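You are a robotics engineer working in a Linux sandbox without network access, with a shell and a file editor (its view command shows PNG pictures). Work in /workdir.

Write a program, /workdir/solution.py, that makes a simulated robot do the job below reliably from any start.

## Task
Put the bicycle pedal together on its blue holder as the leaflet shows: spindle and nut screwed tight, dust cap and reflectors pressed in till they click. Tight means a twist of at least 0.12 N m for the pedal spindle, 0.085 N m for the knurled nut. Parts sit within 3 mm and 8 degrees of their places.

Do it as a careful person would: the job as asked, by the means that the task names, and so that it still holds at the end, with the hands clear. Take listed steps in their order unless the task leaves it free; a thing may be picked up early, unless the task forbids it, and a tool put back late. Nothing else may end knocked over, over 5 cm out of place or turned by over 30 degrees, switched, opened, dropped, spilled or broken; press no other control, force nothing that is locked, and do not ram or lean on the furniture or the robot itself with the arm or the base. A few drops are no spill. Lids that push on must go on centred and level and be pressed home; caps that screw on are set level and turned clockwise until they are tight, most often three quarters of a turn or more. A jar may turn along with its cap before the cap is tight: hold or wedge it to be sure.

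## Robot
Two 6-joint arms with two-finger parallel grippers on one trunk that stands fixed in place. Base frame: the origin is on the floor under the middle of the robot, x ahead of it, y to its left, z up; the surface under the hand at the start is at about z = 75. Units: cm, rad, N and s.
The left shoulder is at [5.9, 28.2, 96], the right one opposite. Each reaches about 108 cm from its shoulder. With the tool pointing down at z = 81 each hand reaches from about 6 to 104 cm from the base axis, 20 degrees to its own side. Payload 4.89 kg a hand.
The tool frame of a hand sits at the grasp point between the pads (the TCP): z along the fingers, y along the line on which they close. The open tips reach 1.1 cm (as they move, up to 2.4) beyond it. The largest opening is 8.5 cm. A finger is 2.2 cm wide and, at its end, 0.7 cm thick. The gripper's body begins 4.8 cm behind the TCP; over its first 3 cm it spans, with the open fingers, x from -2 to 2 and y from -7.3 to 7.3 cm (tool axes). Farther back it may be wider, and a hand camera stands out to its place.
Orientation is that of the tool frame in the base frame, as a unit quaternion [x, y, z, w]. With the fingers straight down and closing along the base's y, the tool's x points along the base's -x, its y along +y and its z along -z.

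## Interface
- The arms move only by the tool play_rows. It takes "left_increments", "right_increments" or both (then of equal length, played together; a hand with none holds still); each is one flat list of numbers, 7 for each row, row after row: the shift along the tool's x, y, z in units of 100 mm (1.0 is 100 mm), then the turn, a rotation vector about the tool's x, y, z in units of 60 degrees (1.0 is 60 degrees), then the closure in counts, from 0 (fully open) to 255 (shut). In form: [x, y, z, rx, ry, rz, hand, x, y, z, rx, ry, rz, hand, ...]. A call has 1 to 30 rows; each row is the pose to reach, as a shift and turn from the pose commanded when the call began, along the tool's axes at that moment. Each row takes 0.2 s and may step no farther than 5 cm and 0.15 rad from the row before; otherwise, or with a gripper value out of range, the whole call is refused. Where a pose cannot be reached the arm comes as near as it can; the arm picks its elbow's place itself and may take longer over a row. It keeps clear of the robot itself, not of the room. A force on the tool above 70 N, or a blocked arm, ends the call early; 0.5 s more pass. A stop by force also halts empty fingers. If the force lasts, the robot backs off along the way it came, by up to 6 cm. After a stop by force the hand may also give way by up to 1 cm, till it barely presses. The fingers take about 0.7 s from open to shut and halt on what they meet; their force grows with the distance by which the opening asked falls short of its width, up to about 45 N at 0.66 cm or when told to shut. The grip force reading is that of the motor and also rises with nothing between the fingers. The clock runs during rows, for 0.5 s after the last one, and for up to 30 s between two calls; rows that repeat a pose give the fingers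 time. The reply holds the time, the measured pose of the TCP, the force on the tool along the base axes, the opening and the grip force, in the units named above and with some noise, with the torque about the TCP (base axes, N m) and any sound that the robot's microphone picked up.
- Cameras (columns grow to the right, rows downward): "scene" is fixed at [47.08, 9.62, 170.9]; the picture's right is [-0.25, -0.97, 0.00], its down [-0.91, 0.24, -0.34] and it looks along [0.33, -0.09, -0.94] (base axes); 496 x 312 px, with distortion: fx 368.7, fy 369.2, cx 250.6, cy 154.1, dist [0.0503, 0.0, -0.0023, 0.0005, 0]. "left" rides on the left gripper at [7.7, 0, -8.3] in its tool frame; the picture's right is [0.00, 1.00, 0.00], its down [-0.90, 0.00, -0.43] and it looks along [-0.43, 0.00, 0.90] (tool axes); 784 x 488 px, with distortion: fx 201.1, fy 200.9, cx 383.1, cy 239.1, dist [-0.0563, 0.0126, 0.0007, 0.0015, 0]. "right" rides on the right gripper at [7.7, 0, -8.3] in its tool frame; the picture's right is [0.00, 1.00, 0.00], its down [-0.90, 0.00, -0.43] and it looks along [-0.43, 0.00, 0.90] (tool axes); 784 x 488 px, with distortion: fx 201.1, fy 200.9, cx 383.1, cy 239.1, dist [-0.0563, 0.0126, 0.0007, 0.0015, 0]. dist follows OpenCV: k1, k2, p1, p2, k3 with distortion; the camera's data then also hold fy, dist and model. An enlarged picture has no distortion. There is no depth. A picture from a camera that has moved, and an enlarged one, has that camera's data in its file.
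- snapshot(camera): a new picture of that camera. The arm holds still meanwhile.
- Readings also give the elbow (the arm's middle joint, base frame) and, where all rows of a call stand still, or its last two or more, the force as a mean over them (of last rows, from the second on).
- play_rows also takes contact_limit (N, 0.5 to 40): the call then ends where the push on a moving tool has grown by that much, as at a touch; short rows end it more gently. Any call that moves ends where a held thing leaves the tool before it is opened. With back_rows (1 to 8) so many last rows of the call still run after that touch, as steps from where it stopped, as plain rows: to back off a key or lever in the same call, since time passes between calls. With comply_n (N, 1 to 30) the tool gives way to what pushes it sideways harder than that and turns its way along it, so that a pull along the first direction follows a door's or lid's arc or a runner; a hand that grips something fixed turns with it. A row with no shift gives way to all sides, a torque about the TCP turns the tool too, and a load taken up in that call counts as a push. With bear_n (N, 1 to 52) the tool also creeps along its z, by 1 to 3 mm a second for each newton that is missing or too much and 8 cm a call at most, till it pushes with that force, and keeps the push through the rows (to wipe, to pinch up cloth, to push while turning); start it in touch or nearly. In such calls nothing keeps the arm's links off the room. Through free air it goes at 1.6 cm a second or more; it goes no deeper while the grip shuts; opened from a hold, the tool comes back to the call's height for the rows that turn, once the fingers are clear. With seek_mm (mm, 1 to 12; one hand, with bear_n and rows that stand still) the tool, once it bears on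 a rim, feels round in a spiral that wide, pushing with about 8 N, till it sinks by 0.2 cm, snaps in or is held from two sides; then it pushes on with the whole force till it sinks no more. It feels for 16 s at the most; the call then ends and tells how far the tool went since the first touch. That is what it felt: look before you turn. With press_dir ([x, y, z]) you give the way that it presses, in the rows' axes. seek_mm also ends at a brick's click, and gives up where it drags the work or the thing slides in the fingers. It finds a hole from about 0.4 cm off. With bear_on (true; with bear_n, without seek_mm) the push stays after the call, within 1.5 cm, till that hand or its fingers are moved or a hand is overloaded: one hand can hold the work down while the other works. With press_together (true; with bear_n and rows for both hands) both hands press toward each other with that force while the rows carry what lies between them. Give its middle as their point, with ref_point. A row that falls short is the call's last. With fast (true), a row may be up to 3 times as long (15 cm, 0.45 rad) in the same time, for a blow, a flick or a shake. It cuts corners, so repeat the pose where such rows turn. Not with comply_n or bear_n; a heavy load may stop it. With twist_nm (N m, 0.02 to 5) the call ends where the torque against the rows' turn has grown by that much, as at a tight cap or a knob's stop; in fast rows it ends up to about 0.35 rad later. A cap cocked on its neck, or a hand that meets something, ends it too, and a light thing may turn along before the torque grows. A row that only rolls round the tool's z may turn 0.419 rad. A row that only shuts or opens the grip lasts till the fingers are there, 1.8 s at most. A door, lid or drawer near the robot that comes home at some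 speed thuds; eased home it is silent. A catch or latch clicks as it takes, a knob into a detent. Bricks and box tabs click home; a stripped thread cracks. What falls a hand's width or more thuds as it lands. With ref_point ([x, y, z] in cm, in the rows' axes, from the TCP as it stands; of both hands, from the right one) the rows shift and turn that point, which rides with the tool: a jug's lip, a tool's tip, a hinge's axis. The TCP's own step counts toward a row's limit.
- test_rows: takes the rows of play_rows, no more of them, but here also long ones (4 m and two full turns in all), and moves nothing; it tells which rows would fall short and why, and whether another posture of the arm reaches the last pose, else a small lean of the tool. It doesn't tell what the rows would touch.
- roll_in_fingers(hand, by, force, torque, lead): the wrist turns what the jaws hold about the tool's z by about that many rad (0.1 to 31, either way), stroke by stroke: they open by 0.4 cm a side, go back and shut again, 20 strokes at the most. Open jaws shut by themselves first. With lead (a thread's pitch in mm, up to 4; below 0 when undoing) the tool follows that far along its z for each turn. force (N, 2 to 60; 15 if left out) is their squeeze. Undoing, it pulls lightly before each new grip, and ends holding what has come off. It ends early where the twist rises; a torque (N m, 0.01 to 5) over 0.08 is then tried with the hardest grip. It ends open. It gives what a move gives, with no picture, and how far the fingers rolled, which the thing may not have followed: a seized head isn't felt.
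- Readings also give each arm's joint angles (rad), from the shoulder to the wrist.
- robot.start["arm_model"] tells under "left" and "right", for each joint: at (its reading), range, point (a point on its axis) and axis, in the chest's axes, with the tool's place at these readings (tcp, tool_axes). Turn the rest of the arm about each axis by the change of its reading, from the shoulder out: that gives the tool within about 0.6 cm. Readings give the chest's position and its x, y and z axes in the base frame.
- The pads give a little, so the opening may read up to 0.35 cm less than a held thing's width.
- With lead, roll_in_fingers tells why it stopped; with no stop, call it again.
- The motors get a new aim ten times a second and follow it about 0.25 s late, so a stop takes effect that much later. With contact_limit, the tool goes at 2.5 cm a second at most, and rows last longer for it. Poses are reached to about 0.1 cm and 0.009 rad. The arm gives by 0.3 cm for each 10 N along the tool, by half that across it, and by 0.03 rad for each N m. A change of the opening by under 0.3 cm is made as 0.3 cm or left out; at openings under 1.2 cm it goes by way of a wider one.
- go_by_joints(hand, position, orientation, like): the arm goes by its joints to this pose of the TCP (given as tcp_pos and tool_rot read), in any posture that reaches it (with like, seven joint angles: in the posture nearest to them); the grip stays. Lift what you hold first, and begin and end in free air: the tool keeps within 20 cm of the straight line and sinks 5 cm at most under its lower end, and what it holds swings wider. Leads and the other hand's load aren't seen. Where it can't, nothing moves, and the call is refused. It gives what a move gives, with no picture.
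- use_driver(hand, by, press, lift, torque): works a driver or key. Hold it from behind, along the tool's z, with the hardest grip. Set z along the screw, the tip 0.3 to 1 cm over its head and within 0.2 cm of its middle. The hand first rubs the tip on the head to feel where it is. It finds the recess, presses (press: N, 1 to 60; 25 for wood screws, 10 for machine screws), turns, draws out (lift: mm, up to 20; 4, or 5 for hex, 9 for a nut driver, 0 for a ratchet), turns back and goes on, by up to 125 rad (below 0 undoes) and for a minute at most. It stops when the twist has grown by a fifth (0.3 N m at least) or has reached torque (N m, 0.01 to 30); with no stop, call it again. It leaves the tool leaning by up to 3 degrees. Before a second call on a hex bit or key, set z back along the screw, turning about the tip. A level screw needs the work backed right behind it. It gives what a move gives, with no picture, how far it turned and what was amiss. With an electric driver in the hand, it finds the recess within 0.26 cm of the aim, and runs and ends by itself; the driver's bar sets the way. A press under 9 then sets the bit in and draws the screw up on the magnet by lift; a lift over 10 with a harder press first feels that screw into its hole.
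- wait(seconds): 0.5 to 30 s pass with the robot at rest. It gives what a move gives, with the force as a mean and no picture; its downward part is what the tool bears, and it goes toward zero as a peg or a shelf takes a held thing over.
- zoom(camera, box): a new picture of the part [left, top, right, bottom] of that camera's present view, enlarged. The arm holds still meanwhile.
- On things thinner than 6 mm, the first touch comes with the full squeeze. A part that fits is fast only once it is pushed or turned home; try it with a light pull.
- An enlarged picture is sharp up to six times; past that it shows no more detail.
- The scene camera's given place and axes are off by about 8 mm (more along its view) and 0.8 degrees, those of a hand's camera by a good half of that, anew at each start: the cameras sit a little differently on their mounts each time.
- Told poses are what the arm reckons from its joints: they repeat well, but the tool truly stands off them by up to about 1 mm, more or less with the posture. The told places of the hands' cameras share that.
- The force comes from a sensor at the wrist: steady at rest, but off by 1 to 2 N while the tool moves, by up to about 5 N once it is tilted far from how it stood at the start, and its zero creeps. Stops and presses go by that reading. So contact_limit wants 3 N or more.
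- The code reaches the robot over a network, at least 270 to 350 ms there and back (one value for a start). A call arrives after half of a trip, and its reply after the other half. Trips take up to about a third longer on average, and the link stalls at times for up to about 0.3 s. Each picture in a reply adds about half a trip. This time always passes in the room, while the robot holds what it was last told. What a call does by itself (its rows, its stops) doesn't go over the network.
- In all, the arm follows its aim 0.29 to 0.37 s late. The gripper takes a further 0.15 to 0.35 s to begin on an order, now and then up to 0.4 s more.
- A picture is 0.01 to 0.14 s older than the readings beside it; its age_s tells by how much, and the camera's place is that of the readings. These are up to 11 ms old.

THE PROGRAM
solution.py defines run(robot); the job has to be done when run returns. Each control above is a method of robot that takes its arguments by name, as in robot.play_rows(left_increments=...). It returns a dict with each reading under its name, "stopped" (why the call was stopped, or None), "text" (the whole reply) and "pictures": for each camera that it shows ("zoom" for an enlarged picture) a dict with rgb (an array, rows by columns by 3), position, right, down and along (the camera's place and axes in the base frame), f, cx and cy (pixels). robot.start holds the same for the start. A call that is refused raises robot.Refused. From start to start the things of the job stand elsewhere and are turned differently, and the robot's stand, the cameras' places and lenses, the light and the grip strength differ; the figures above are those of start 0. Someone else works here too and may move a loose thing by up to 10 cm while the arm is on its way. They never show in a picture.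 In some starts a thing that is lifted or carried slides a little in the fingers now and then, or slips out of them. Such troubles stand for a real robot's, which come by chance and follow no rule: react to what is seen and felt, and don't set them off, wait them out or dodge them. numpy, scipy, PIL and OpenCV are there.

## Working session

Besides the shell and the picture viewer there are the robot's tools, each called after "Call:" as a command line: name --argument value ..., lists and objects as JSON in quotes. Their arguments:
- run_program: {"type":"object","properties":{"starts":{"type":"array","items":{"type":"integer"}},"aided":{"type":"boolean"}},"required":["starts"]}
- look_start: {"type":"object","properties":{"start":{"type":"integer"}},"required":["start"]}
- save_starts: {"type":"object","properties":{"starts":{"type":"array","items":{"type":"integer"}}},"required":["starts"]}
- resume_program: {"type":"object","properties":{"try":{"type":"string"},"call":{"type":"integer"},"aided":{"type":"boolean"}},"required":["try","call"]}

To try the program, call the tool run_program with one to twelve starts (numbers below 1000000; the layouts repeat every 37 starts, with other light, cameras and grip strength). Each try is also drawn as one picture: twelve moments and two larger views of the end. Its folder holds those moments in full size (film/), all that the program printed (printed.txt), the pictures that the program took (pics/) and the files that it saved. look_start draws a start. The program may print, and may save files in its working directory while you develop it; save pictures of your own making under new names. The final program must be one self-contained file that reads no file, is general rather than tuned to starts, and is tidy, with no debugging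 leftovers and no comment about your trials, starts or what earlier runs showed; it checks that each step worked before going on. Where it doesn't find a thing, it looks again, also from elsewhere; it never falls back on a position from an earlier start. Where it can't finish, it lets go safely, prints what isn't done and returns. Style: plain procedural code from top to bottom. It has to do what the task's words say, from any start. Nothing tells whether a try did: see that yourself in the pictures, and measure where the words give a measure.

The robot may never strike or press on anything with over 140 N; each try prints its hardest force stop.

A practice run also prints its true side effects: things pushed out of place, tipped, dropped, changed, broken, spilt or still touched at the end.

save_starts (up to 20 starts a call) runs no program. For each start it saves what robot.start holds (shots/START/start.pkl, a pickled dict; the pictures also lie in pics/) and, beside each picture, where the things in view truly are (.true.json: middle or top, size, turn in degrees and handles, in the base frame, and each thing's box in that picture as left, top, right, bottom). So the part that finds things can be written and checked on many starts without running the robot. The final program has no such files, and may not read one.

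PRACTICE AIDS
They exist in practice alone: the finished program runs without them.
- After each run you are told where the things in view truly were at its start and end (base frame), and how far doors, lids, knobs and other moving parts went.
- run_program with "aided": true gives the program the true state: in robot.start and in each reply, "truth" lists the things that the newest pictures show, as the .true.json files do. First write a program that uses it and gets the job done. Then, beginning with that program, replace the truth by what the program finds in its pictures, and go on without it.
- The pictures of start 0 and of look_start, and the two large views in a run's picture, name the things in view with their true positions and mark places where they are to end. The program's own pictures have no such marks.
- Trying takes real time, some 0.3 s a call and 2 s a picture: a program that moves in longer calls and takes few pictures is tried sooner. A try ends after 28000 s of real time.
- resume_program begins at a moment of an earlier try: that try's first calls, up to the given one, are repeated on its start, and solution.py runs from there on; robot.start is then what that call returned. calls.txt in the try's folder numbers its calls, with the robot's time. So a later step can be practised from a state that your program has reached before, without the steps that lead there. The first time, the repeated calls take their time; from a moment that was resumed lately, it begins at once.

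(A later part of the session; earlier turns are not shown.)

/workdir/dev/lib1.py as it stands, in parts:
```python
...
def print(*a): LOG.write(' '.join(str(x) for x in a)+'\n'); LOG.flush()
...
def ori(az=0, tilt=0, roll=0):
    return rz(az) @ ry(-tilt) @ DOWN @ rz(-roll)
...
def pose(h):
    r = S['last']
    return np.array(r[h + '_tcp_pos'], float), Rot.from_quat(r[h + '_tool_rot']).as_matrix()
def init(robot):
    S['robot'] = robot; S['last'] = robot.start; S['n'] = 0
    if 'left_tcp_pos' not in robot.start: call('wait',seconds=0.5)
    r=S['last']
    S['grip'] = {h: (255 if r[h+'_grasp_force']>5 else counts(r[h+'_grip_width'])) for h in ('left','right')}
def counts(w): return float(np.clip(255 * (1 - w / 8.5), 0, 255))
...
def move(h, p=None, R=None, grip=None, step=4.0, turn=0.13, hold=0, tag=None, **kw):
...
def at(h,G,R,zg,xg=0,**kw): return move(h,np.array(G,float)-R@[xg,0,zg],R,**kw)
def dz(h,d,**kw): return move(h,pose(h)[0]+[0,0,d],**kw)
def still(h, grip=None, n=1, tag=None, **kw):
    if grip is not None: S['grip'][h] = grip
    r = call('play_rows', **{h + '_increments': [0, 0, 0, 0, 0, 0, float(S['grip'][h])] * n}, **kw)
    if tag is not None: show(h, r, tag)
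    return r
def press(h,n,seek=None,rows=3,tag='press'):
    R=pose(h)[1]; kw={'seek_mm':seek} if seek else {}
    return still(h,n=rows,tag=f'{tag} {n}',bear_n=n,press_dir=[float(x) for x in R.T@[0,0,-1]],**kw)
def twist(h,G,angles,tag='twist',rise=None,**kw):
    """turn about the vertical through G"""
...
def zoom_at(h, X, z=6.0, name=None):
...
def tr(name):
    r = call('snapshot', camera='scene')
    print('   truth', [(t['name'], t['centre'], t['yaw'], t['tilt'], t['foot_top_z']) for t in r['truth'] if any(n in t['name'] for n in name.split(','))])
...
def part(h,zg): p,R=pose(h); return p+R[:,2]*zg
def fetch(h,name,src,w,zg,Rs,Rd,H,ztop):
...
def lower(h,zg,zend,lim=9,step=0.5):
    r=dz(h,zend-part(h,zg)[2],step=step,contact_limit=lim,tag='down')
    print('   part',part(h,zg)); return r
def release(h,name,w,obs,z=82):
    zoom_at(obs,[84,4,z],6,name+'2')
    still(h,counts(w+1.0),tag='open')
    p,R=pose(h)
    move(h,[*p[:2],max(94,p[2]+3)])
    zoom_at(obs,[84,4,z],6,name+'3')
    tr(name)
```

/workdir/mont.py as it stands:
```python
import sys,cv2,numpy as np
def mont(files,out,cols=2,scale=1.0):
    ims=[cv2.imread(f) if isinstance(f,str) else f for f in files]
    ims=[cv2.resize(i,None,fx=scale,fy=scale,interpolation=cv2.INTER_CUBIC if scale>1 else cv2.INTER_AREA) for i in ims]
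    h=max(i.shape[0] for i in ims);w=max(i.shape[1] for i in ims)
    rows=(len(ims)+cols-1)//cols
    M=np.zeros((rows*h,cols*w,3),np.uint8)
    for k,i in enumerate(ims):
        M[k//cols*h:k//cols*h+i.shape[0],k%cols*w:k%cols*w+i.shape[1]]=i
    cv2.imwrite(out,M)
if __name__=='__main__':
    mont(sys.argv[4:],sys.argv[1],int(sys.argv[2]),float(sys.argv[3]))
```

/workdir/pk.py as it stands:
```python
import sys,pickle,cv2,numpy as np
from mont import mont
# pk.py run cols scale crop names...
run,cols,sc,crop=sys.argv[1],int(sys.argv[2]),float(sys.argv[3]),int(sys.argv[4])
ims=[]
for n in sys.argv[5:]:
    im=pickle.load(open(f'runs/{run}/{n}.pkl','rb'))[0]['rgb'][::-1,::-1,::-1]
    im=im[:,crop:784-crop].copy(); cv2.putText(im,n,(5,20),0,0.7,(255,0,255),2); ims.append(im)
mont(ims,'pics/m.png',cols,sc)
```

```bash
cd /workdir; cut -c1-250 runs/016_start0/log.txt; python3 pk.py 016_start0 3 0.8 150 nutg nut1 nut2 nut3 nut4 nut5
```

```text
#5 t=440.2 at nut p=[ 77.77 -16.84  79.43] az=-35.2 tilt=7.8 side=0.3 F=[ 0.6 -0.9  0.7] M=[0.14 0.1  0.02] w=2.93 g=0.1 []
#7 t=442.4 grip p=[ 77.77 -16.83  79.42] az=-35.2 tilt=7.8 side=0.3 F=[ 0.4 -0.6  0.6] M=[0.09 0.06 0.02] w=1.72 g=44.9 []
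#9 t=444.9 lift p=[ 77.64 -16.63  92.77] az=-34.8 tilt=8.2 side=-0.1 F=[ 0.4 -0.6 -0.2] M=[ 0.1   0.06 -0.01] w=1.72 g=44.5 []
#10 t=447.1 over p=[83.85  4.31 92.75] az=-35.2 tilt=8.2 side=0.2 F=[ 0.1 -0.9  0.1] M=[0.14 0.   0.01] w=1.72 g=45.0 []
#11 t=448.4 over p=[83.89  4.33 91.9 ] az=-34.8 tilt=7.8 side=-0.4 F=[ 0.9 -0.6  0.3] M=[0.08 0.14 0.01] w=1.72 g=45.1 []
#14 t=453.6 down p=[83.88  4.25 91.43] az=-34.8 tilt=7.9 side=-0.5 F=[ 0.5 -1.1  1. ] M=[ 0.07  0.08 -0.01] w=1.72 g=45.3 ['stopped in row 5 (left hand): the force on the tool changed by as much as w']
   part [84.094  4.078 89.449]
   truth [('knurled nut', [84.1, 4.1, 89.3], -89.0, 0, [88.8, 89.7])]
#17 t=456.3 press 4 p=[83.89  4.27 91.43] az=-34.8 tilt=8.0 side=-0.6 F=[-0.9 -3.1  4. ] M=[0.02 0.09 0.  ] w=1.72 g=45.1 []
   truth [('knurled nut', [84.1, 4.1, 89.3], -89.0, 0, [88.8, 89.7])]
#19 t=459.8 twist p=[84.08  4.37 91.42] az=-84.8 tilt=7.9 side=-0.6 F=[ 0.1 -3.5  4.5] M=[0.03 0.14 0.03] w=1.72 g=44.7 []
[84.084  4.096 89.439]
   truth [('knurled nut', [84.1, 4.1, 89.2], -138.0, 0, [88.8, 89.7])]
#22 t=462.9 open p=[84.07  4.36 91.42] az=-85.0 tilt=7.6 side=-0.2 F=[ 0.  -1.3  1. ] M=[0.18 0.03 0.02] w=2.56 g=0.0 []
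   truth [('knurled nut', [84.1, 4.1, 89.2], -138.0, 0, [88.8, 89.7])]
#27 t=469.9 back p=[84.07  4.15 91.49] az=99.9 tilt=0.3 side=0.2 F=[ 0.2 -0.4  0.6] M=[ 0.08  0.04 -0.01] w=2.56 g=0.1 []
#28 t=471.7 grip p=[84.07  4.17 91.53] az=99.9 tilt=0.2 side=0.2 F=[ 0.5 -0.4  0.5] M=[ 0.06  0.08 -0.01] w=1.72 g=45.0 []
#29 t=475.1 twist p=[84.02  4.07 91.45] az=-140.0 tilt=0.3 side=0.1 F=[-0.4 -3.   1.4] M=[-0.04 -0.01  0.01] w=1.72 g=45.2 []
   truth [('pedal spindle', [84.1, 4.1, 83.9], -76.0, 0, [78.6, 89.1]), ('knurled nut', [84.1, 4.1, 89.2], -18.0, 0, [88.7, 89.6])]
[0.295, 1.037, 0.0, 0.585, 1.62, 1.566, -2.149]
#33 t=481.8 back p=[84.04  4.15 91.4 ] az=100.0 tilt=0.2 side=-0.2 F=[ 0.1 -0.6  0.4] M=[ 0.07  0.02 -0.01] w=2.6 g=0.0 []
#34 t=483.5 grip p=[84.05  4.16 91.41] az=100.0 tilt=0.2 side=-0.2 F=[ 0.6 -0.7  0.7] M=[ 0.09  0.02 -0.01] w=1.72 g=44.8 []
#35 t=487.0 twist p=[84.02  4.07 91.33] az=-140.1 tilt=0.3 side=-0.1 F=[-0.7 -3.6  0.8] M=[ 0.05 -0.03  0.01] w=1.72 g=45.2 []
   truth [('pedal spindle', [84.1, 4.1, 83.9], -76.0, 0, [78.6, 89.1]), ('knurled nut', [84.1, 4.1, 89.1], 102.0, 0, [88.6, 89.5])]
[0.297, 1.04, 0.0, 0.578, 1.614, 1.566, -2.15]
#39 t=493.7 back p=[84.07  4.21 91.36] az=100.1 tilt=0.0 side=0.0 F=[-0.1 -0.1  0.4] M=[ 0.01 -0.02 -0.01] w=2.6 g=0.1 []
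#40 t=495.6 grip p=[84.07  4.13 91.38] az=100.1 tilt=0.2 side=-0.2 F=[ 0.9 -0.2  0.6] M=[ 0.06  0.02 -0.01] w=1.72 g=44.6 []
#41 t=499.0 twist p=[84.09  4.12 91.3 ] az=-140.1 tilt=0.4 side=-0.2 F=[-0.7 -3.2  1.3] M=[ 0.   -0.03  0.01] w=1.72 g=45.3 []
   truth [('pedal spindle', [84.1, 4.1, 83.9], -76.0, 0, [78.6, 89.1]), ('knurled nut', [84.1, 4.1, 89.0], -138.0, 0, [88.5, 89.4])]
[0.297, 1.044, 0.0, 0.574, 1.611, 1.567, -2.15]
#45 t=505.7 back p=[84.05  4.13 91.36] az=100.2 tilt=0.2 side=-0.1 F=[-0.1 -0.7  0.4] M=[ 0.1  -0.02 -0.01] w=2.6 g=0.1 []
#46 t=507.4 grip p=[84.05  4.13 91.36] az=100.2 tilt=0.2 side=-0.1 F=[ 0.  -1.1  0.7] M=[ 0.16  0.01 -0.01] w=1.72 g=44.7 []
#47 t=511.0 twist p=[84.06  4.1  91.3 ] az=-140.2 tilt=0.3 side=-0.3 F=[ 0.  -3.4  1.9] M=[-0.04  0.07  0.  ] w=1.72 g=44.6 []
   truth [('pedal spindle', [84.1, 4.1, 83.9], -76.0, 0, [78.6, 89.1]), ('knurled nut', [84.1, 4.1, 88.9], -19.0, 0, [88.5, 89.4])]
[0.298, 1.042, 0.0, 0.579, 1.618, 1.574, -2.149]
#51 t=517.8 back p=[84.06  4.2  91.26] az=99.7 tilt=0.3 side=0.1 F=[ 0.5 -0.2  0.5] M=[0.02 0.06 0.  ] w=2.6 g=0.1 []
#52 t=519.4 grip p=[84.05  4.19 91.28] az=99.8 tilt=0.2 side=0.0 F=[ 0.2 -0.7  0.9] M=[0.09 0.03 0.  ] w=1.72 g=44.5 []
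#53 t=523.0 twist p=[84.03  4.08 91.22] az=-140.4 tilt=0.2 side=-0.1 F=[-2.1 -2.8  0.9] M=[0.02 0.11 0.01] w=1.72 g=44.9 []
   truth [('pedal spindle', [84.1, 4.1, 83.9], -76.0, 0, [78.6, 89.1]), ('knurled nut', [84.1, 4.1, 88.8], 101.0, 0, [88.4, 89.3])]
[0.298, 1.038, 0.0, 0.586, 1.623, 1.573, -2.154]
#57 t=529.7 back p=[84.02  4.17 91.23] az=99.7 tilt=0.2 side=0.2 F=[ 0.3 -0.4  0.3] M=[0.06 0.03 0.  ] w=2.6 g=0.1 []
#58 t=531.2 grip p=[84.06  4.18 91.24] az=100.1 tilt=0.0 side=0.0 F=[ 2.  -0.3  0.4] M=[ 0.07 -0.02  0.  ] w=1.72 g=45.4 []
#59 t=534.6 twist p=[84.02  4.09 91.12] az=-140.2 tilt=0.3 side=0.1 F=[-0.1 -3.4  0.8] M=[ 0.04  0.02 -0.01] w=1.72 g=45.4 []
   truth [('pedal spindle', [84.1, 4.1, 83.9], -76.0, 0, [78.6, 89.1]), ('knurled nut', [84.1, 4.1, 88.7], -139.0, 0, [88.3, 89.2])]
[0.295, 1.037, 0.0, 0.592, 1.628, 1.566, -2.152]
#63 t=541.2 back p=[84.04  4.16 91.23] az=99.9 tilt=0.3 side=0.1 F=[ 0.3 -0.2  0.5] M=[ 0.03  0.04 -0.01] w=2.6 g=0.1 []
#64 t=542.8 grip p=[84.06  4.17 91.23] az=99.8 tilt=0.5 side=0.4 F=[ 1.1 -0.4  0.7] M=[ 0.08  0.01 -0.01] w=1.72 g=45.0 []
#65 t=546.2 twist p=[84.    4.11 91.13] az=-140.1 tilt=0.7 side=0.3 F=[-0.3 -3.3  1. ] M=[-0.08  0.04  0.01] w=1.72 g=44.8 []
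   truth [('pedal spindle', [84.1, 4.1, 83.9], -76.0, 0, [78.6, 89.1]), ('knurled nut', [84.1, 4.1, 88.7], -19.0, 0, [88.2, 89.1])]
[0.298, 1.025, 0.0, 0.618, 1.655, 1.574, -2.147]
#69 t=553.0 back p=[84.03  4.17 91.22] az=100.3 tilt=0.2 side=-0.1 F=[ 0.1 -0.4  0.9] M=[ 0.08  0.01 -0.01] w=2.6 g=0.1 []
#70 t=554.8 grip p=[84.04  4.16 91.2 ] az=100.3 tilt=0.3 side=-0.2 F=[0.9 0.  0.8] M=[ 0.03  0.01 -0.01] w=1.72 g=44.8 []
#71 t=558.2 twist p=[84.05  4.09 91.11] az=-140.0 tilt=0.3 side=-0.3 F=[-0.6 -3.   3.8] M=[0.1  0.02 0.01] w=1.72 g=44.9 []
   truth [('pedal spindle', [84.1, 4.1, 83.9], -76.0, 0, [78.6, 89.1]), ('knurled nut', [84.1, 4.1, 88.6], 101.0, 0, [88.1, 89.0])]
[0.297, 1.042, 0.0, 0.581, 1.618, 1.573, -2.145]
#75 t=565.2 back p=[84.05  4.17 91.12] az=100.1 tilt=0.4 side=-0.3 F=[0.4 0.  0.3] M=[ 0.    0.06 -0.01] w=2.6 g=0.1 []
#76 t=566.8 grip p=[84.08  4.16 91.05] az=100.1 tilt=0.2 side=0.2 F=[-0.5  0.2  0.9] M=[-0.01 -0.03 -0.01] w=1.72 g=44.4 []
#77 t=569.9 twist p=[84.07  4.15 90.96] az=-86.3 tilt=0.4 side=0.4 F=[-1.1  1.1  0.6] M=[ 0.08 -0.07 -0.09] w=1.72 g=45.0 ['stopped in row 12 (left hand): the torque grew by the amount asked; the com']
   truth [('pedal spindle', [84.1, 4.1, 83.9], -82.0, 0, [78.6, 89.1]), ('knurled nut', [84.1, 4.1, 88.5], -79.0, 0, [88.1, 89.0])]
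[0.297, 1.031, 0.0, 0.609, 1.648, 1.571, -1.21]
```

View /workdir/pics/m.png

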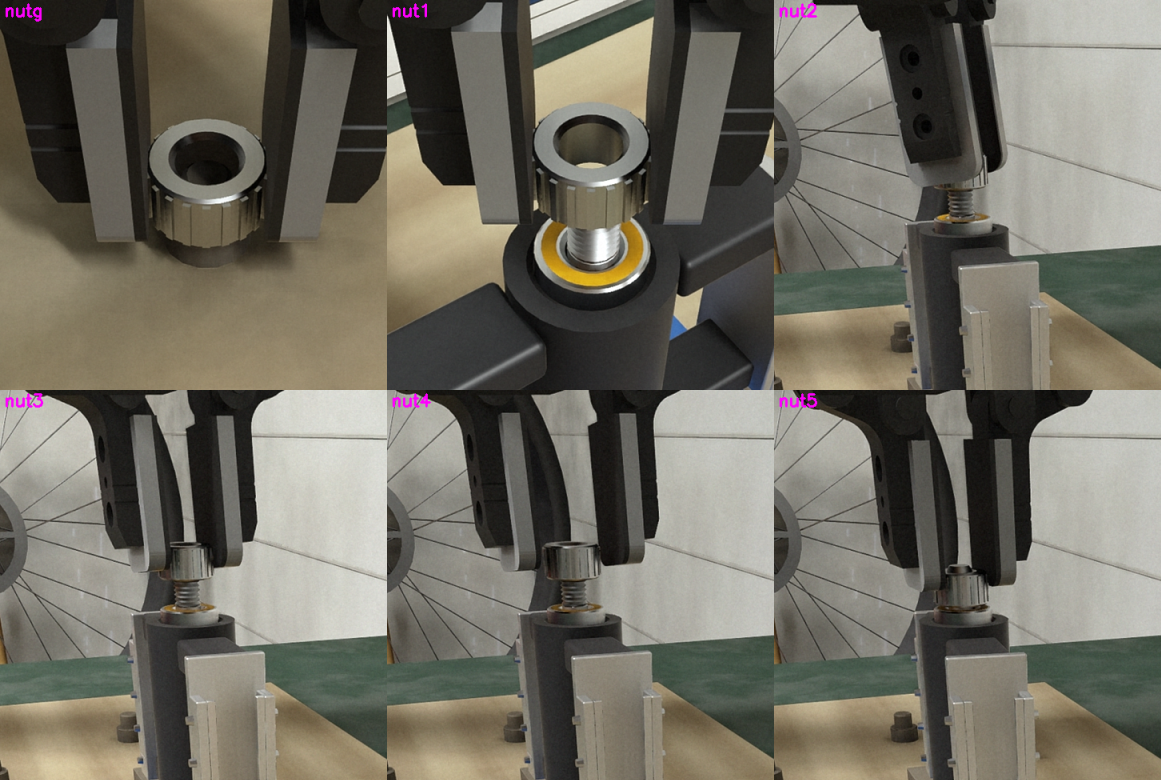

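```bash
cd /workdir/dev; cat > e13.py <<'EOF'
def run(robot):
    init(robot)
    h='left'
    still(h,counts(2.6),n=3,tag='open'); tr('nut,spindle')
    p,R=pose(h); move(h,p,ori(60,0),turn=0.14); move(h,p+[0,0,-0.1],ori(90,0)); still(h,n=3,tag='zero')
    still(h,255,n=3,tag='grip')
    for k in range(30):
        r=twist(h,part(h,2.0),[-3,-6,-6,-6]); 
        if k%3==2: tr('nut,spindle,holder')
    still(h,counts(2.6),n=3,tag='open'); tr('nut,spindle,holder')
EOF
cat lib1.py e13.py > ../solution.py; tail -3 ../runs/016_start0/calls.txt
```

```text
245 569.9 s play_rows
246 570.2 s snapshot
247 570.7 s zoom
```

Call:
resume_program --try "runs/016_start0" --call 245 --aided true

```text
start 0: the program ran to its end; ended at 645 s after 48 calls; force stops 0; side effects: none; picture: runs/017_start0/film.png
truly, at the start (base frame, cm): seal ring middle [78.0, 26.0, 77.4], turned -90.0 degrees; large bearing middle [87.0, 33.0, 77.4], turned -90.0 degrees; spacer sleeve middle [92.5, 2.4, 78.7], turned -162.0 degrees; pedal body middle [92.3, -15.6, 79.2], turned 86.0 degrees; small bearing middle [78.0, -9.0, 77.4], turned -90.0 degrees; pedal spindle middle [87.0, 19.0, 82.0], turned -90.0 degrees; knurled nut middle [78.0, -17.0, 77.2], turned -90.0 degrees; dust cap middle [75.7, -31.9, 77.2], turned -161.0 degrees; pedal reflector middle [87.5, -26.0, 79.1], turned -90.0 degrees; pedal reflector middle [92.5, -26.0, 79.1], turned -90.0 degrees; pedal holder middle [84.0, 4.0, 78.0], turned -90.0 degrees; pedal project board middle [84.0, 4.0, 76.7], turned -90.0 degrees
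truly, at the end (base frame, cm): pedal body middle [84.1, 4.1, 84.5], turned 75.0 degrees; small bearing middle [84.1, 4.1, 87.5], turned -112.0 degrees; pedal spindle middle [84.1, 4.1, 83.9], turned -90.0 degrees; knurled nut middle [84.1, 4.1, 88.5], turned -104.0 degrees; dust cap middle [75.7, -31.9, 77.2], turned -161.0 degrees; pedal reflector middle [87.5, -26.0, 79.1], turned -90.0 degrees; pedal reflector middle [92.5, -26.0, 79.1], turned -90.0 degrees; pedal holder middle [84.1, 4.1, 78.0], turned -90.0 degrees; pedal project board middle [84.0, 4.0, 76.7], turned -90.0 degrees; pedal leaflet middle [112.5, 7.5, 88.3], turned -91.0 degrees
solution.py:29: RuntimeWarning: invalid value encountered in arccos
  print(f"#{S['n']} t={r['time_s']:.1f} {tag} p={p} az={np.degrees(np.arctan2(-R[0,1],R[1,1])):.1f} tilt={np.degrees(np.arccos(-a[2])):.1f} side={np.degrees(R[2,1]):.1f} F={np.array(r[h+'_force'])} M={np.array(r[h+'_moment'])} w={r[h+'_grip_width']} g={r[h+'_grasp_force']} {[n[:75] for n in notes(r)]}")
```

```bash
cd /workdir; cut -c1-250 runs/017_start0/log.txt
```

```text
#1 t=571.9 open p=[84.07  4.14 90.97] az=-85.5 tilt=0.3 side=0.2 F=[-0.3 -0.2  0.7] M=[ 0.03 -0.04 -0.01] w=2.56 g=0.0 []
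   truth [('pedal spindle', [84.1, 4.1, 83.9], -82.0, 0, [78.6, 89.1]), ('knurled nut', [84.1, 4.1, 88.5], -79.0, 0, [88.1, 89.0])]
#5 t=580.9 zero p=[84.04  4.08 90.89] az=90.0 tilt=0.2 side=0.0 F=[ 0.  -0.6  0.8] M=[ 0.08  0.   -0.01] w=2.56 g=0.0 []
#6 t=582.9 grip p=[84.05  4.08 90.9 ] az=89.9 tilt=0.2 side=-0.0 F=[ 0.9 -0.6  1.2] M=[ 0.04 -0.04 -0.05] w=1.68 g=45.5 []
#7 t=584.7 twist p=[84.07  4.09 90.89] az=84.3 tilt=0.1 side=0.1 F=[ 0.3 -0.3  0.3] M=[ 0.11 -0.06  0.05] w=1.68 g=44.6 []
#8 t=586.5 twist p=[84.06  4.08 90.89] az=78.2 tilt=0.1 side=-0.1 F=[ 0.  -0.2  0.6] M=[0.04 0.01 0.12] w=1.68 g=44.8 []
#9 t=588.3 twist p=[84.07  4.07 90.89] az=72.3 tilt=0.1 side=0.1 F=[-0.4  0.   0.4] M=[-0.01 -0.07  0.1 ] w=1.68 g=44.5 []
   truth [('pedal spindle', [84.1, 4.1, 83.9], -82.0, 0, [78.6, 89.1]), ('knurled nut', [84.1, 4.1, 88.5], -94.0, 0, [88.1, 89.0]), ('pedal holder', [84.1, 4.1, 78.0], -90.0, 0, [76.2, 79.8])]
#11 t=590.6 twist p=[84.06  4.09 90.89] az=66.6 tilt=0.1 side=0.1 F=[ 0.5 -0.8  0.4] M=[0.06 0.05 0.18] w=1.64 g=45.4 []
#12 t=592.4 twist p=[84.06  4.09 90.89] az=60.6 tilt=0.3 side=0.2 F=[-0.1 -0.3  1. ] M=[ 0.06 -0.04  0.18] w=1.68 g=44.9 []
#13 t=594.2 twist p=[84.07  4.09 90.89] az=54.6 tilt=0.3 side=0.2 F=[-0.1 -0.4  1.1] M=[0.07 0.   0.25] w=1.68 g=45.5 []
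   truth [('pedal spindle', [84.1, 4.1, 83.9], -90.0, 0, [78.6, 89.1]), ('knurled nut', [84.1, 4.1, 88.5], -104.0, 0, [88.1, 89.0]), ('pedal holder', [84.1, 4.1, 78.0], -90.0, 0, [76.2, 79.8])]
#15 t=596.5 twist p=[84.07  4.1  90.89] az=48.5 tilt=0.2 side=0.2 F=[-0.1 -0.7  0.7] M=[0.08 0.   0.22] w=1.72 g=44.5 []
#16 t=598.4 twist p=[84.07  4.1  90.89] az=42.3 tilt=0.3 side=0.2 F=[ 0.1 -0.7  0.4] M=[0.08 0.02 0.15] w=1.72 g=44.7 []
#17 t=600.2 twist p=[84.07  4.1  90.89] az=36.3 tilt=0.3 side=0.2 F=[-0.2 -0.5  0.5] M=[0.09 0.   0.05] w=1.68 g=44.7 []
   truth [('pedal spindle', [84.1, 4.1, 83.9], -90.0, 0, [78.6, 89.1]), ('knurled nut', [84.1, 4.1, 88.5], -104.0, 0, [88.1, 89.0]), ('pedal holder', [84.1, 4.1, 78.0], -90.0, 0, [76.2, 79.8])]
#19 t=602.5 twist p=[84.05  4.09 90.88] az=30.5 tilt=0.1 side=0.1 F=[ 0.3 -0.8  0.8] M=[0.07 0.   0.21] w=1.68 g=44.5 []
#20 t=604.3 twist p=[84.05  4.09 90.88] az=24.5 tilt=0.1 side=0.1 F=[-0.2 -0.5  0.2] M=[ 0.07 -0.07  0.22] w=1.68 g=44.9 []
#21 t=606.1 twist p=[84.05  4.1  90.88] az=18.4 tilt=nan side=0.0 F=[ 0.4 -0.4  0.4] M=[0.05 0.04 0.21] w=1.72 g=44.8 []
   truth [('pedal spindle', [84.1, 4.1, 83.9], -90.0, 0, [78.6, 89.1]), ('knurled nut', [84.1, 4.1, 88.5], -104.0, 0, [88.1, 89.0]), ('pedal holder', [84.1, 4.1, 78.0], -90.0, 0, [76.2, 79.8])]
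#23 t=608.5 twist p=[84.05  4.1  90.88] az=12.2 tilt=0.1 side=0.0 F=[-0.2 -0.2  0.2] M=[ 0.01 -0.04  0.16] w=1.72 g=45.2 []
#24 t=610.3 twist p=[84.05  4.1  90.88] az=6.0 tilt=0.0 side=0.0 F=[-0.4 -0.1  0.6] M=[-0.02 -0.06  0.07] w=1.68 g=44.5 []
#25 t=612.1 twist p=[84.05  4.11 90.88] az=0.5 tilt=0.1 side=-0.1 F=[ 0.1 -0.4  0.4] M=[ 0.06 -0.01  0.2 ] w=1.68 g=45.0 []
   truth [('pedal spindle', [84.1, 4.1, 83.9], -90.0, 0, [78.6, 89.1]), ('knurled nut', [84.1, 4.1, 88.5], -104.0, 0, [88.1, 89.0]), ('pedal holder', [84.1, 4.1, 78.0], -90.0, 0, [76.2, 79.8])]
#27 t=614.5 twist p=[84.05  4.11 90.88] az=-5.4 tilt=0.2 side=-0.2 F=[ 0.1 -0.4  0.9] M=[0.02 0.01 0.22] w=1.68 g=45.2 []
#28 t=616.3 twist p=[84.05  4.1  90.88] az=-11.4 tilt=0.1 side=0.1 F=[ 0.2 -0.4  0.6] M=[0.06 0.02 0.24] w=1.72 g=44.9 []
#29 t=618.1 twist p=[84.05  4.1  90.88] az=-17.8 tilt=0.1 side=0.1 F=[ 0.6 -0.8  0.7] M=[0.12 0.09 0.15] w=1.72 g=45.0 []
   truth [('pedal spindle', [84.1, 4.1, 83.9], -90.0, 0, [78.6, 89.1]), ('knurled nut', [84.1, 4.1, 88.5], -104.0, 0, [88.1, 89.0]), ('pedal holder', [84.1, 4.1, 78.0], -90.0, 0, [76.2, 79.8])]
#31 t=620.5 twist p=[84.04  4.1  90.88] az=-23.9 tilt=0.1 side=0.1 F=[ 0.  -0.4  0.6] M=[0.04 0.02 0.06] w=1.68 g=44.8 []
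#32 t=622.3 twist p=[84.05  4.1  90.88] az=-29.4 tilt=0.0 side=0.0 F=[ 0.3 -0.3  0.5] M=[0.05 0.02 0.18] w=1.64 g=44.8 []
#33 t=624.1 twist p=[84.05  4.1  90.88] az=-35.6 tilt=0.0 side=0.0 F=[-0.2 -0.4  1. ] M=[ 0.04 -0.06  0.21] w=1.68 g=44.9 []
   truth [('pedal spindle', [84.1, 4.1, 83.9], -90.0, 0, [78.6, 89.1]), ('knurled nut', [84.1, 4.1, 88.5], -104.0, 0, [88.1, 89.0]), ('pedal holder', [84.1, 4.1, 78.0], -90.0, 0, [76.2, 79.8])]
#35 t=626.4 twist p=[84.05  4.11 90.88] az=-41.3 tilt=0.0 side=0.0 F=[ 0.4 -0.3  0.7] M=[0.04 0.04 0.24] w=1.72 g=44.8 []
#36 t=628.2 twist p=[84.05  4.11 90.88] az=-47.6 tilt=0.0 side=0.0 F=[ 0.4 -0.3  0.7] M=[0.05 0.04 0.14] w=1.72 g=44.9 []
#37 t=630.0 twist p=[84.04  4.11 90.88] az=-53.7 tilt=0.0 side=0.0 F=[-0.1 -0.1  0.3] M=[ 0.01 -0.04  0.05] w=1.68 g=45.2 []
   truth [('pedal spindle', [84.1, 4.1, 83.9], -90.0, 0, [78.6, 89.1]), ('knurled nut', [84.1, 4.1, 88.5], -104.0, 0, [88.1, 89.0]), ('pedal holder', [84.1, 4.1, 78.0], -90.0, 0, [76.2, 79.8])]
#39 t=632.4 twist p=[84.05  4.12 90.88] az=-59.6 tilt=0.1 side=-0.1 F=[ 0.1 -0.5  0.6] M=[0.09 0.01 0.2 ] w=1.68 g=45.3 []
#40 t=634.2 twist p=[84.05  4.12 90.88] az=-65.4 tilt=0.1 side=0.1 F=[-0.3 -0.4  1.1] M=[ 0.06 -0.06  0.24] w=1.68 g=44.5 []
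#41 t=636.0 twist p=[84.05  4.12 90.88] az=-71.7 tilt=0.2 side=-0.0 F=[ 0.2 -0.3  1. ] M=[0.05 0.02 0.23] w=1.72 g=44.6 []
   truth [('pedal spindle', [84.1, 4.1, 83.9], -90.0, 0, [78.6, 89.1]), ('knurled nut', [84.1, 4.1, 88.5], -104.0, 0, [88.1, 89.0]), ('pedal holder', [84.1, 4.1, 78.0], -90.0, 0, [76.2, 79.8])]
#43 t=638.3 twist p=[84.05  4.12 90.88] az=-77.7 tilt=0.2 side=-0.0 F=[-0.1 -0.4  0.6] M=[ 0.06 -0.02  0.16] w=1.72 g=45.1 []
#44 t=640.1 twist p=[84.05  4.13 90.88] az=-83.7 tilt=0.1 side=-0.1 F=[ 0.1 -0.6  0.5] M=[ 0.09 -0.02  0.07] w=1.68 g=45.3 []
#45 t=641.9 twist p=[84.06  4.13 90.88] az=-89.6 tilt=0.1 side=-0.1 F=[ 0.  -0.7  0.7] M=[ 0.09 -0.03  0.2 ] w=1.64 g=45.0 []
   truth [('pedal spindle', [84.1, 4.1, 83.9], -90.0, 0, [78.6, 89.1]), ('knurled nut', [84.1, 4.1, 88.5], -104.0, 0, [88.1, 89.0]), ('pedal holder', [84.1, 4.1, 78.0], -90.0, 0, [76.2, 79.8])]
#47 t=644.3 open p=[84.05  4.13 90.88] az=-90.1 tilt=0.1 side=-0.1 F=[-0.2 -0.3  0.6] M=[ 0.04 -0.04 -0.01] w=2.56 g=0.0 []
   truth [('pedal spindle', [84.1, 4.1, 83.9], -90.0, 0, [78.6, 89.1]), ('knurled nut', [84.1, 4.1, 88.5], -104.0, 0, [88.1, 89.0]), ('pedal holder', [84.1, 4.1, 78.0], -90.0, 0, [76.2, 79.8])]
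```

```bash
cd /workdir/dev; sed -i 's/np.arccos(-a\[2\])/np.arccos(min(1,-a[2]))/' lib1.py; cat > e14.py <<'EOF'
def run(robot):
    init(robot)
    h='left'; o=np.array([-0.05,0.08,0.05]); H=np.array([84.1,4.1,0])+o
    dz(h,3); move(h,R=ori(75,0),grip=counts(4)); at(h,[*H[:2],86.4],ori(75,0),1.8,tag='hub')
    still(h,255,tag='grip'); twist(h,part(h,1.8),[5,10,15]); tr('body,spindle,nut'); still(h,counts(4)); dz(h,5)
    move(h,[80,22,95],ori(0,0)); move(h,[81,24,91],ori(-75,30),grip=0)
    h='right'; o=np.array([-0.08,0.04,0.08]); H=np.array([84.1,4.1,0])+o
    fetch(h,'cap',[75.7,-31.9,77.5]+o,2.6,1.8,ori(45,10),ori(45,10),H,90.5)
    lower(h,1.8,88.5,5,0.3); tr('cap')
    zoom_at('left',[84,4,88],6,'cap5')
    for n in (10,15): press(h,n,rows=8); print(part(h,1.8)); tr('cap')
    release(h,'cap',2.6,'left',88)
    R=ori(45,10)
    at(h,[*H[:2],91.5],R,2.4,1.0,grip=255,hold=3)
    r=dz(h,-3,step=0.5,contact_limit=5,tag='down')
    for n in (10,20,30,40): press(h,n,rows=8); tr('cap')
    zoom_at('left',[84,4,88],6,'cap6')
    dz(h,6); tr('cap,body')
    zoom_at('left',[84,4,88],6,'cap7')
    fetch(h,'refl',[87.5,-26,80.9]+o,0.6,1.8,ori(0,15),ori(0,15),H+[0,-4.45,0],92.3)
    zoom_at(h,[84.1,-0.4,87],6,'refl4')
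    zoom_at('left',[84,0,88],6,'refl5'); tr('refl,body')
EOF
cat lib1.py e14.py > ../solution.py; tail -3 ../runs/017_start0/calls.txt
```

```text
291 642.3 s snapshot
292 644.3 s play_rows
293 644.7 s snapshot
```

Call:
resume_program --try "runs/017_start0" --call 292 --aided true

```text
start 0: the program ran to its end; ended at 735 s after 61 calls; force stops 0; side effects: pd reflector1 is still touched; picture: runs/018_start0/film.png
truly, at the start (base frame, cm): seal ring middle [78.0, 26.0, 77.4], turned -90.0 degrees; large bearing middle [87.0, 33.0, 77.4], turned -90.0 degrees; spacer sleeve middle [92.5, 2.4, 78.7], turned -162.0 degrees; pedal body middle [92.3, -15.6, 79.2], turned 86.0 degrees; small bearing middle [78.0, -9.0, 77.4], turned -90.0 degrees; pedal spindle middle [87.0, 19.0, 82.0], turned -90.0 degrees; knurled nut middle [78.0, -17.0, 77.2], turned -90.0 degrees; dust cap middle [75.7, -31.9, 77.2], turned -161.0 degrees; pedal reflector middle [87.5, -26.0, 79.1], turned -90.0 degrees; pedal reflector middle [92.5, -26.0, 79.1], turned -90.0 degrees; pedal holder middle [84.0, 4.0, 78.0], turned -90.0 degrees; pedal project board middle [84.0, 4.0, 76.7], turned -90.0 degrees
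truly, at the end (base frame, cm): pedal body middle [84.1, 4.1, 84.5], turned 91.0 degrees; small bearing middle [84.1, 4.1, 87.5], turned -112.0 degrees; pedal spindle middle [84.1, 4.1, 83.9], turned -90.0 degrees; knurled nut middle [84.1, 4.1, 88.5], turned -104.0 degrees; dust cap middle [84.1, 4.1, 88.6], turned -161.0 degrees; pedal reflector middle [84.1, -0.4, 90.8], turned -90.0 degrees; pedal reflector middle [92.5, -26.0, 79.1], turned -90.0 degrees; pedal holder middle [84.1, 4.1, 78.0], turned -90.0 degrees; pedal project board middle [84.0, 4.0, 76.7], turned -90.0 degrees; pedal leaflet middle [112.5, 7.5, 88.3], turned -91.0 degrees
```

```bash
cd /workdir; cut -c1-280 runs/018_start0/log.txt; python3 pk.py 018_start0 4 0.8 150 cap0 cap1 cap5 cap3 cap7 refl0 refl4 refl5
```

```text
#3 t=652.5 hub p=[84.08  4.19 88.2 ] az=74.7 tilt=0.2 side=-0.1 F=[-0.1 -0.6  0.7] M=[ 0.07 -0.02  0.  ] w=4.07 g=0.1 []
#4 t=654.4 grip p=[84.09  4.18 88.21] az=74.7 tilt=0.2 side=-0.1 F=[-0.1 -0.2  0.7] M=[ 0.02 -0.05  0.  ] w=2.8 g=44.8 []
#5 t=656.0 twist p=[84.09  4.18 88.21] az=89.8 tilt=0.3 side=-0.1 F=[ 0.1 -0.7  1.3] M=[0.1  0.01 0.  ] w=2.8 g=45.0 []
   truth [('pedal body', [84.1, 4.1, 84.5], 91.0, 0, [81.5, 87.6]), ('pedal spindle', [84.1, 4.1, 83.9], -90.0, 0, [78.6, 89.1]), ('knurled nut', [84.1, 4.1, 88.5], -104.0, 0, [88.1, 89.0])]
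#14 t=672.8 at cap p=[ 75.44 -32.09  79.42] az=45.0 tilt=10.0 side=0.1 F=[-0.1  0.7  0.1] M=[-0.15  0.    0.01] w=3.84 g=0.1 []
#16 t=675.1 grip p=[ 75.43 -32.1   79.35] az=45.0 tilt=9.9 side=0.1 F=[-0.3  1.1  0.5] M=[-0.21 -0.02 -0.01] w=2.56 g=44.6 []
#18 t=677.7 lift p=[ 75.35 -32.1   93.45] az=45.0 tilt=10.0 side=-0.1 F=[-0.5  0.8 -0.2] M=[-0.17 -0.08 -0.02] w=2.56 g=45.0 []
#19 t=680.7 over p=[83.73  3.9  93.59] az=45.0 tilt=10.0 side=-0.1 F=[0.1 0.6 0.1] M=[-0.14  0.    0.  ] w=2.56 g=44.9 []
#20 t=681.9 over p=[83.84  3.93 92.58] az=45.0 tilt=10.1 side=-0.1 F=[-0.3  0.5 -0.1] M=[-0.12 -0.04  0.  ] w=2.56 g=44.5 []
#22 t=685.2 down p=[83.84  3.92 90.89] az=45.0 tilt=10.0 side=-0.1 F=[0.3 0.4 1.2] M=[-0.1   0.06  0.01] w=2.56 g=45.1 ['stopped in row 8 (right hand): the force on the tool changed by as much as ']
   part [84.063  4.141 89.118]
   truth [('dust cap', [84.2, 4.1, 88.7], -161.0, 0, [87.7, 89.7])]
#25 t=688.9 press 10 p=[83.85  3.93 90.87] az=45.0 tilt=10.3 side=-0.0 F=[-1.3  0.1  9.5] M=[-0.11  0.05  0.01] w=2.56 g=45.2 []
[84.078  4.157 89.099]
   truth [('dust cap', [84.2, 4.1, 88.7], -161.0, 0, [87.7, 89.7])]
#27 t=692.1 press 15 p=[83.85  3.94 90.86] az=45.0 tilt=10.4 side=-0.2 F=[-2.8 -0.9 16.3] M=[-0.13  0.13  0.01] w=2.56 g=44.3 []
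[84.083  4.165 89.089]
   truth [('dust cap', [84.2, 4.1, 88.7], -161.0, 0, [87.7, 89.7])]
#30 t=695.2 open p=[83.84  3.94 90.77] az=45.0 tilt=10.4 side=-0.1 F=[-0.1  0.7  0.7] M=[-0.15  0.02  0.  ] w=3.64 g=0.1 []
   truth [('dust cap', [84.2, 4.1, 88.7], -161.0, 0, [87.7, 89.7])]
#35 t=701.4 down p=[84.44  4.53 92.18] az=45.0 tilt=9.7 side=0.1 F=[0.4 0.8 1.9] M=[-0.17  0.07  0.  ] w=0.0 g=34.8 ['stopped in row 7 (right hand): the force on the tool changed by as much as ']
#36 t=704.0 press 10 p=[84.44  4.53 92.14] az=45.0 tilt=9.8 side=0.0 F=[-0.5  0.7 10.4] M=[-0.25  0.05  0.  ] w=0.0 g=35.1 []
   truth [('dust cap', [84.2, 4.1, 88.7], -161.0, 0, [87.7, 89.7])]
#38 t=707.2 press 20 p=[84.43  4.52 92.13] az=45.0 tilt=9.9 side=-0.1 F=[-0.9  0.1 19.5] M=[-0.27  0.16  0.  ] w=0.0 g=34.6 []
   truth [('dust cap', [84.2, 4.1, 88.7], -161.0, 0, [87.7, 89.7])]
#40 t=710.4 press 30 p=[84.43  4.55 92.  ] az=45.1 tilt=10.1 side=-0.2 F=[-2.3 -0.2 28.6] M=[-0.34  0.23 -0.01] w=0.0 g=34.9 ['heard: snap']
   truth [('dust cap', [84.2, 4.1, 88.6], -161.0, 0, [87.6, 89.6])]
#42 t=713.5 press 40 p=[84.43  4.56 91.98] az=45.1 tilt=10.2 side=-0.3 F=[-3.9 -0.9 40. ] M=[-0.39  0.29 -0.01] w=0.0 g=34.9 []
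   truth [('dust cap', [84.2, 4.1, 88.6], -161.0, 0, [87.6, 89.6])]
   truth [('pedal body', [84.1, 4.1, 84.5], 91.0, 0, [81.5, 87.6]), ('dust cap', [84.1, 4.1, 88.6], -161.0, 0, [87.6, 89.6])]
#51 t=723.7 at refl p=[ 86.99 -25.96  82.71] az=-0.0 tilt=14.8 side=-0.3 F=[0.2 0.4 0.2] M=[-0.12  0.06  0.  ] w=1.81 g=0.1 []
#53 t=726.0 grip p=[ 86.99 -25.96  82.7 ] az=-0.0 tilt=14.8 side=-0.3 F=[0.2 0.4 0.6] M=[-0.12  0.06  0.02] w=0.6 g=43.4 []
#55 t=728.6 lift p=[ 86.92 -25.93  95.23] az=-0.0 tilt=14.8 side=-0.3 F=[-0.1  0.5 -0.2] M=[-0.13  0.   -0.01] w=0.6 g=43.5 []
#56 t=731.0 over p=[83.45 -0.35 95.38] az=0.2 tilt=15.2 side=0.3 F=[ 0.4  0.3 -0.2] M=[-0.1   0.05  0.  ] w=0.6 g=43.0 []
#57 t=732.2 over p=[83.57 -0.33 94.4 ] az=0.2 tilt=15.1 side=-0.0 F=[-0.2  0.6  0.3] M=[-0.13 -0.01 -0.01] w=0.6 g=43.4 []
   truth [('pedal body', [84.1, 4.1, 84.5], 91.0, 0, [81.5, 87.6]), ('pedal reflector', [84.1, -0.4, 90.8], -90.0, 1, [88.3, 93.3]), ('pedal reflector', [92.5, -26.0, 79.1], -90.0, 0, [76.6, 81.6])]
```

View /workdir/pics/m.png

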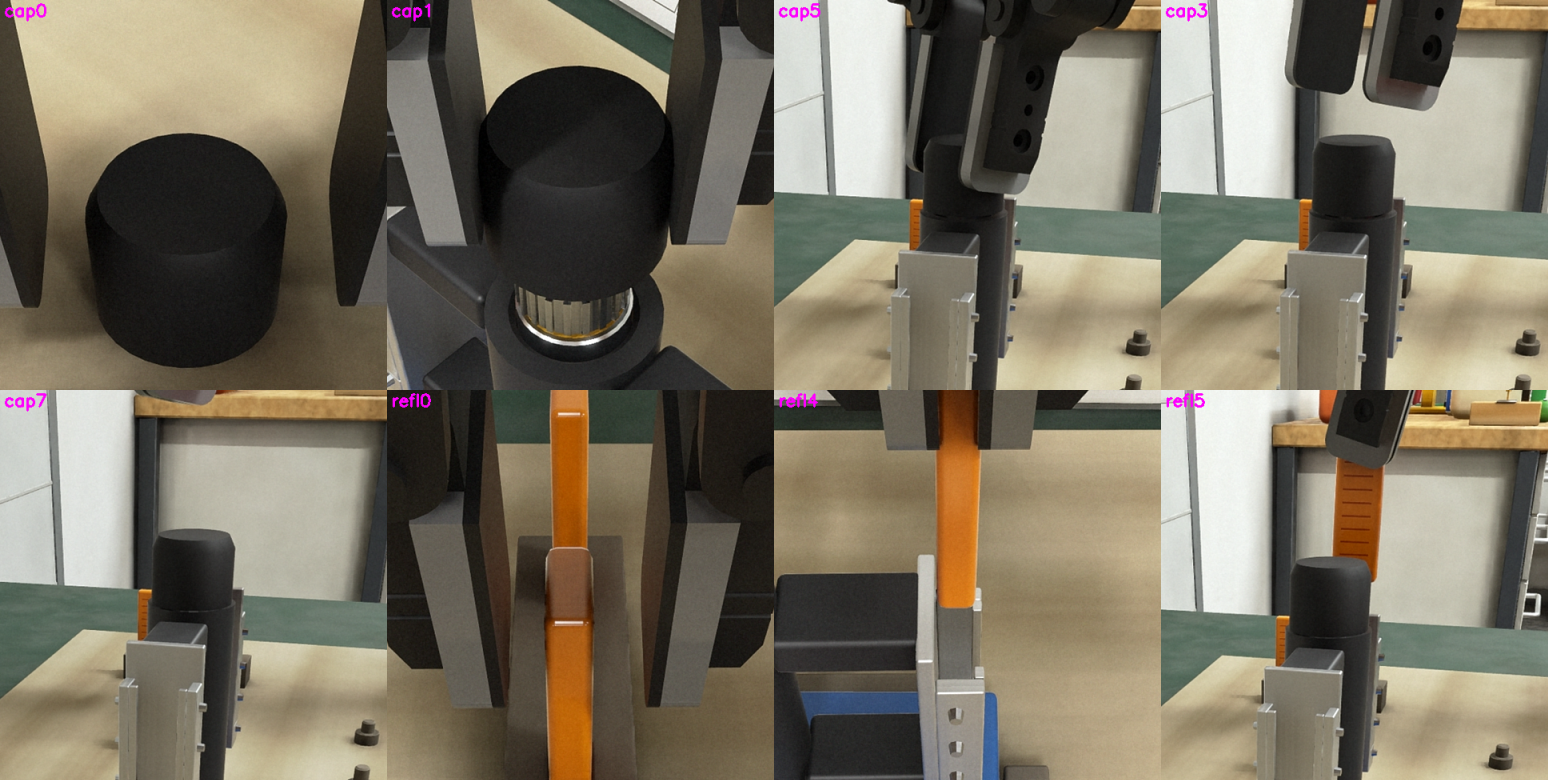

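```bash
cd /workdir/dev; cat > e15.py <<'EOF'
def run(robot):
    init(robot)
    h='right'; o=np.array([-0.08,0.04,0.08]); H=np.array([84.1,4.1,0])+o
    move('left',[76,-4+16,92],ori(-50,35))
    for k,(y,src) in enumerate(((-4.45,None),(4.45,[92.5,-26,80.9]))):
        if src: 
            move('left',[70,28,93],ori(-50,35)); 
            fetch(h,'refl',src+o,0.6,1.8,ori(0,30),ori(0,30),H+[0,y,0],92.3)
        zoom_at(h,[84.1,4.1+y,87],6,f'r{k}a')
        lower(h,1.8,90.0,5,0.3); tr('refl,body')
        zoom_at(h,[84.1,4.1+y,87],6,f'r{k}b')
        if k==0: 
            p0=pose(h)[0]
            for d in ([1,0,0],[-1,0,0],[0,1,0],[0,-1,0]):
                move(h,pose(h)[0]+np.array(d)*0.2,tag=f'wig {d}'); tr('refl,body'); move(h,p0)
        lower(h,1.8,86.0,5,0.3); tr('refl,body')
        zoom_at(h,[84.1,4.1+y,87],6,f'r{k}c')
        still(h,counts(1.4),tag='open'); dz(h,3); tr('refl,body')
        zoom_at(h,[84.1,4.1+y,87],6,f'r{k}d')
        R=pose(h)[1]
        at(h,[H[0],H[1]+y,89.5],R,2.4,1.0,grip=255,hold=3)
        r=dz(h,-3,step=0.5,contact_limit=5,tag='down'); tr('refl,body')
        for n in (10,20,30,40): press(h,n,rows=8); tr('refl,body')
        zoom_at(h,[84.1,4.1+y,87],6,f'r{k}e')
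        dz(h,7); tr('refl,body')
        zoom_at(h,[84.1,4.1+y,86],5,f'r{k}f')
EOF
cat lib1.py e15.py > ../solution.py; tail -5 ../runs/018_start0/calls.txt
```

```text
349 732.2 s play_rows
350 732.6 s zoom
351 733.1 s zoom
352 733.7 s zoom
353 734.2 s snapshot
```

Call:
resume_program --try "runs/018_start0" --call 349 --aided true

```text
start 0: the program ran to its end; ended at 830 s after 77 calls; force stops 0; side effects: pd dust is still touched; picture: runs/019_start0/film.png
truly, at the start (base frame, cm): seal ring middle [78.0, 26.0, 77.4], turned -90.0 degrees; large bearing middle [87.0, 33.0, 77.4], turned -90.0 degrees; spacer sleeve middle [92.5, 2.4, 78.7], turned -162.0 degrees; pedal body middle [92.3, -15.6, 79.2], turned 86.0 degrees; small bearing middle [78.0, -9.0, 77.4], turned -90.0 degrees; pedal spindle middle [87.0, 19.0, 82.0], turned -90.0 degrees; knurled nut middle [78.0, -17.0, 77.2], turned -90.0 degrees; dust cap middle [75.7, -31.9, 77.2], turned -161.0 degrees; pedal reflector middle [87.5, -26.0, 79.1], turned -90.0 degrees; pedal reflector middle [92.5, -26.0, 79.1], turned -90.0 degrees; pedal holder middle [84.0, 4.0, 78.0], turned -90.0 degrees; pedal project board middle [84.0, 4.0, 76.7], turned -90.0 degrees
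truly, at the end (base frame, cm): seal ring middle [84.1, 4.0, 81.2], turned -126.0 degrees; pedal body middle [84.1, 4.0, 84.6], turned -140.0 degrees; small bearing middle [84.1, 4.0, 87.6], turned -106.0 degrees; pedal spindle middle [84.1, 4.0, 83.9], turned -89.0 degrees; knurled nut middle [84.1, 4.0, 88.5], turned -102.0 degrees; dust cap middle [84.2, 3.9, 88.6], turned -27.0 degrees; pedal reflector middle [87.5, 6.8, 84.8], turned 39.0 degrees; pedal reflector middle [93.1, 9.1, 77.0], turned -88.0 degrees; pedal holder middle [84.1, 4.0, 78.0], turned -89.0 degrees; pedal project board middle [84.0, 4.0, 76.7], turned -90.0 degrees; pedal leaflet middle [112.5, 7.5, 88.3], turned -91.0 degrees
```

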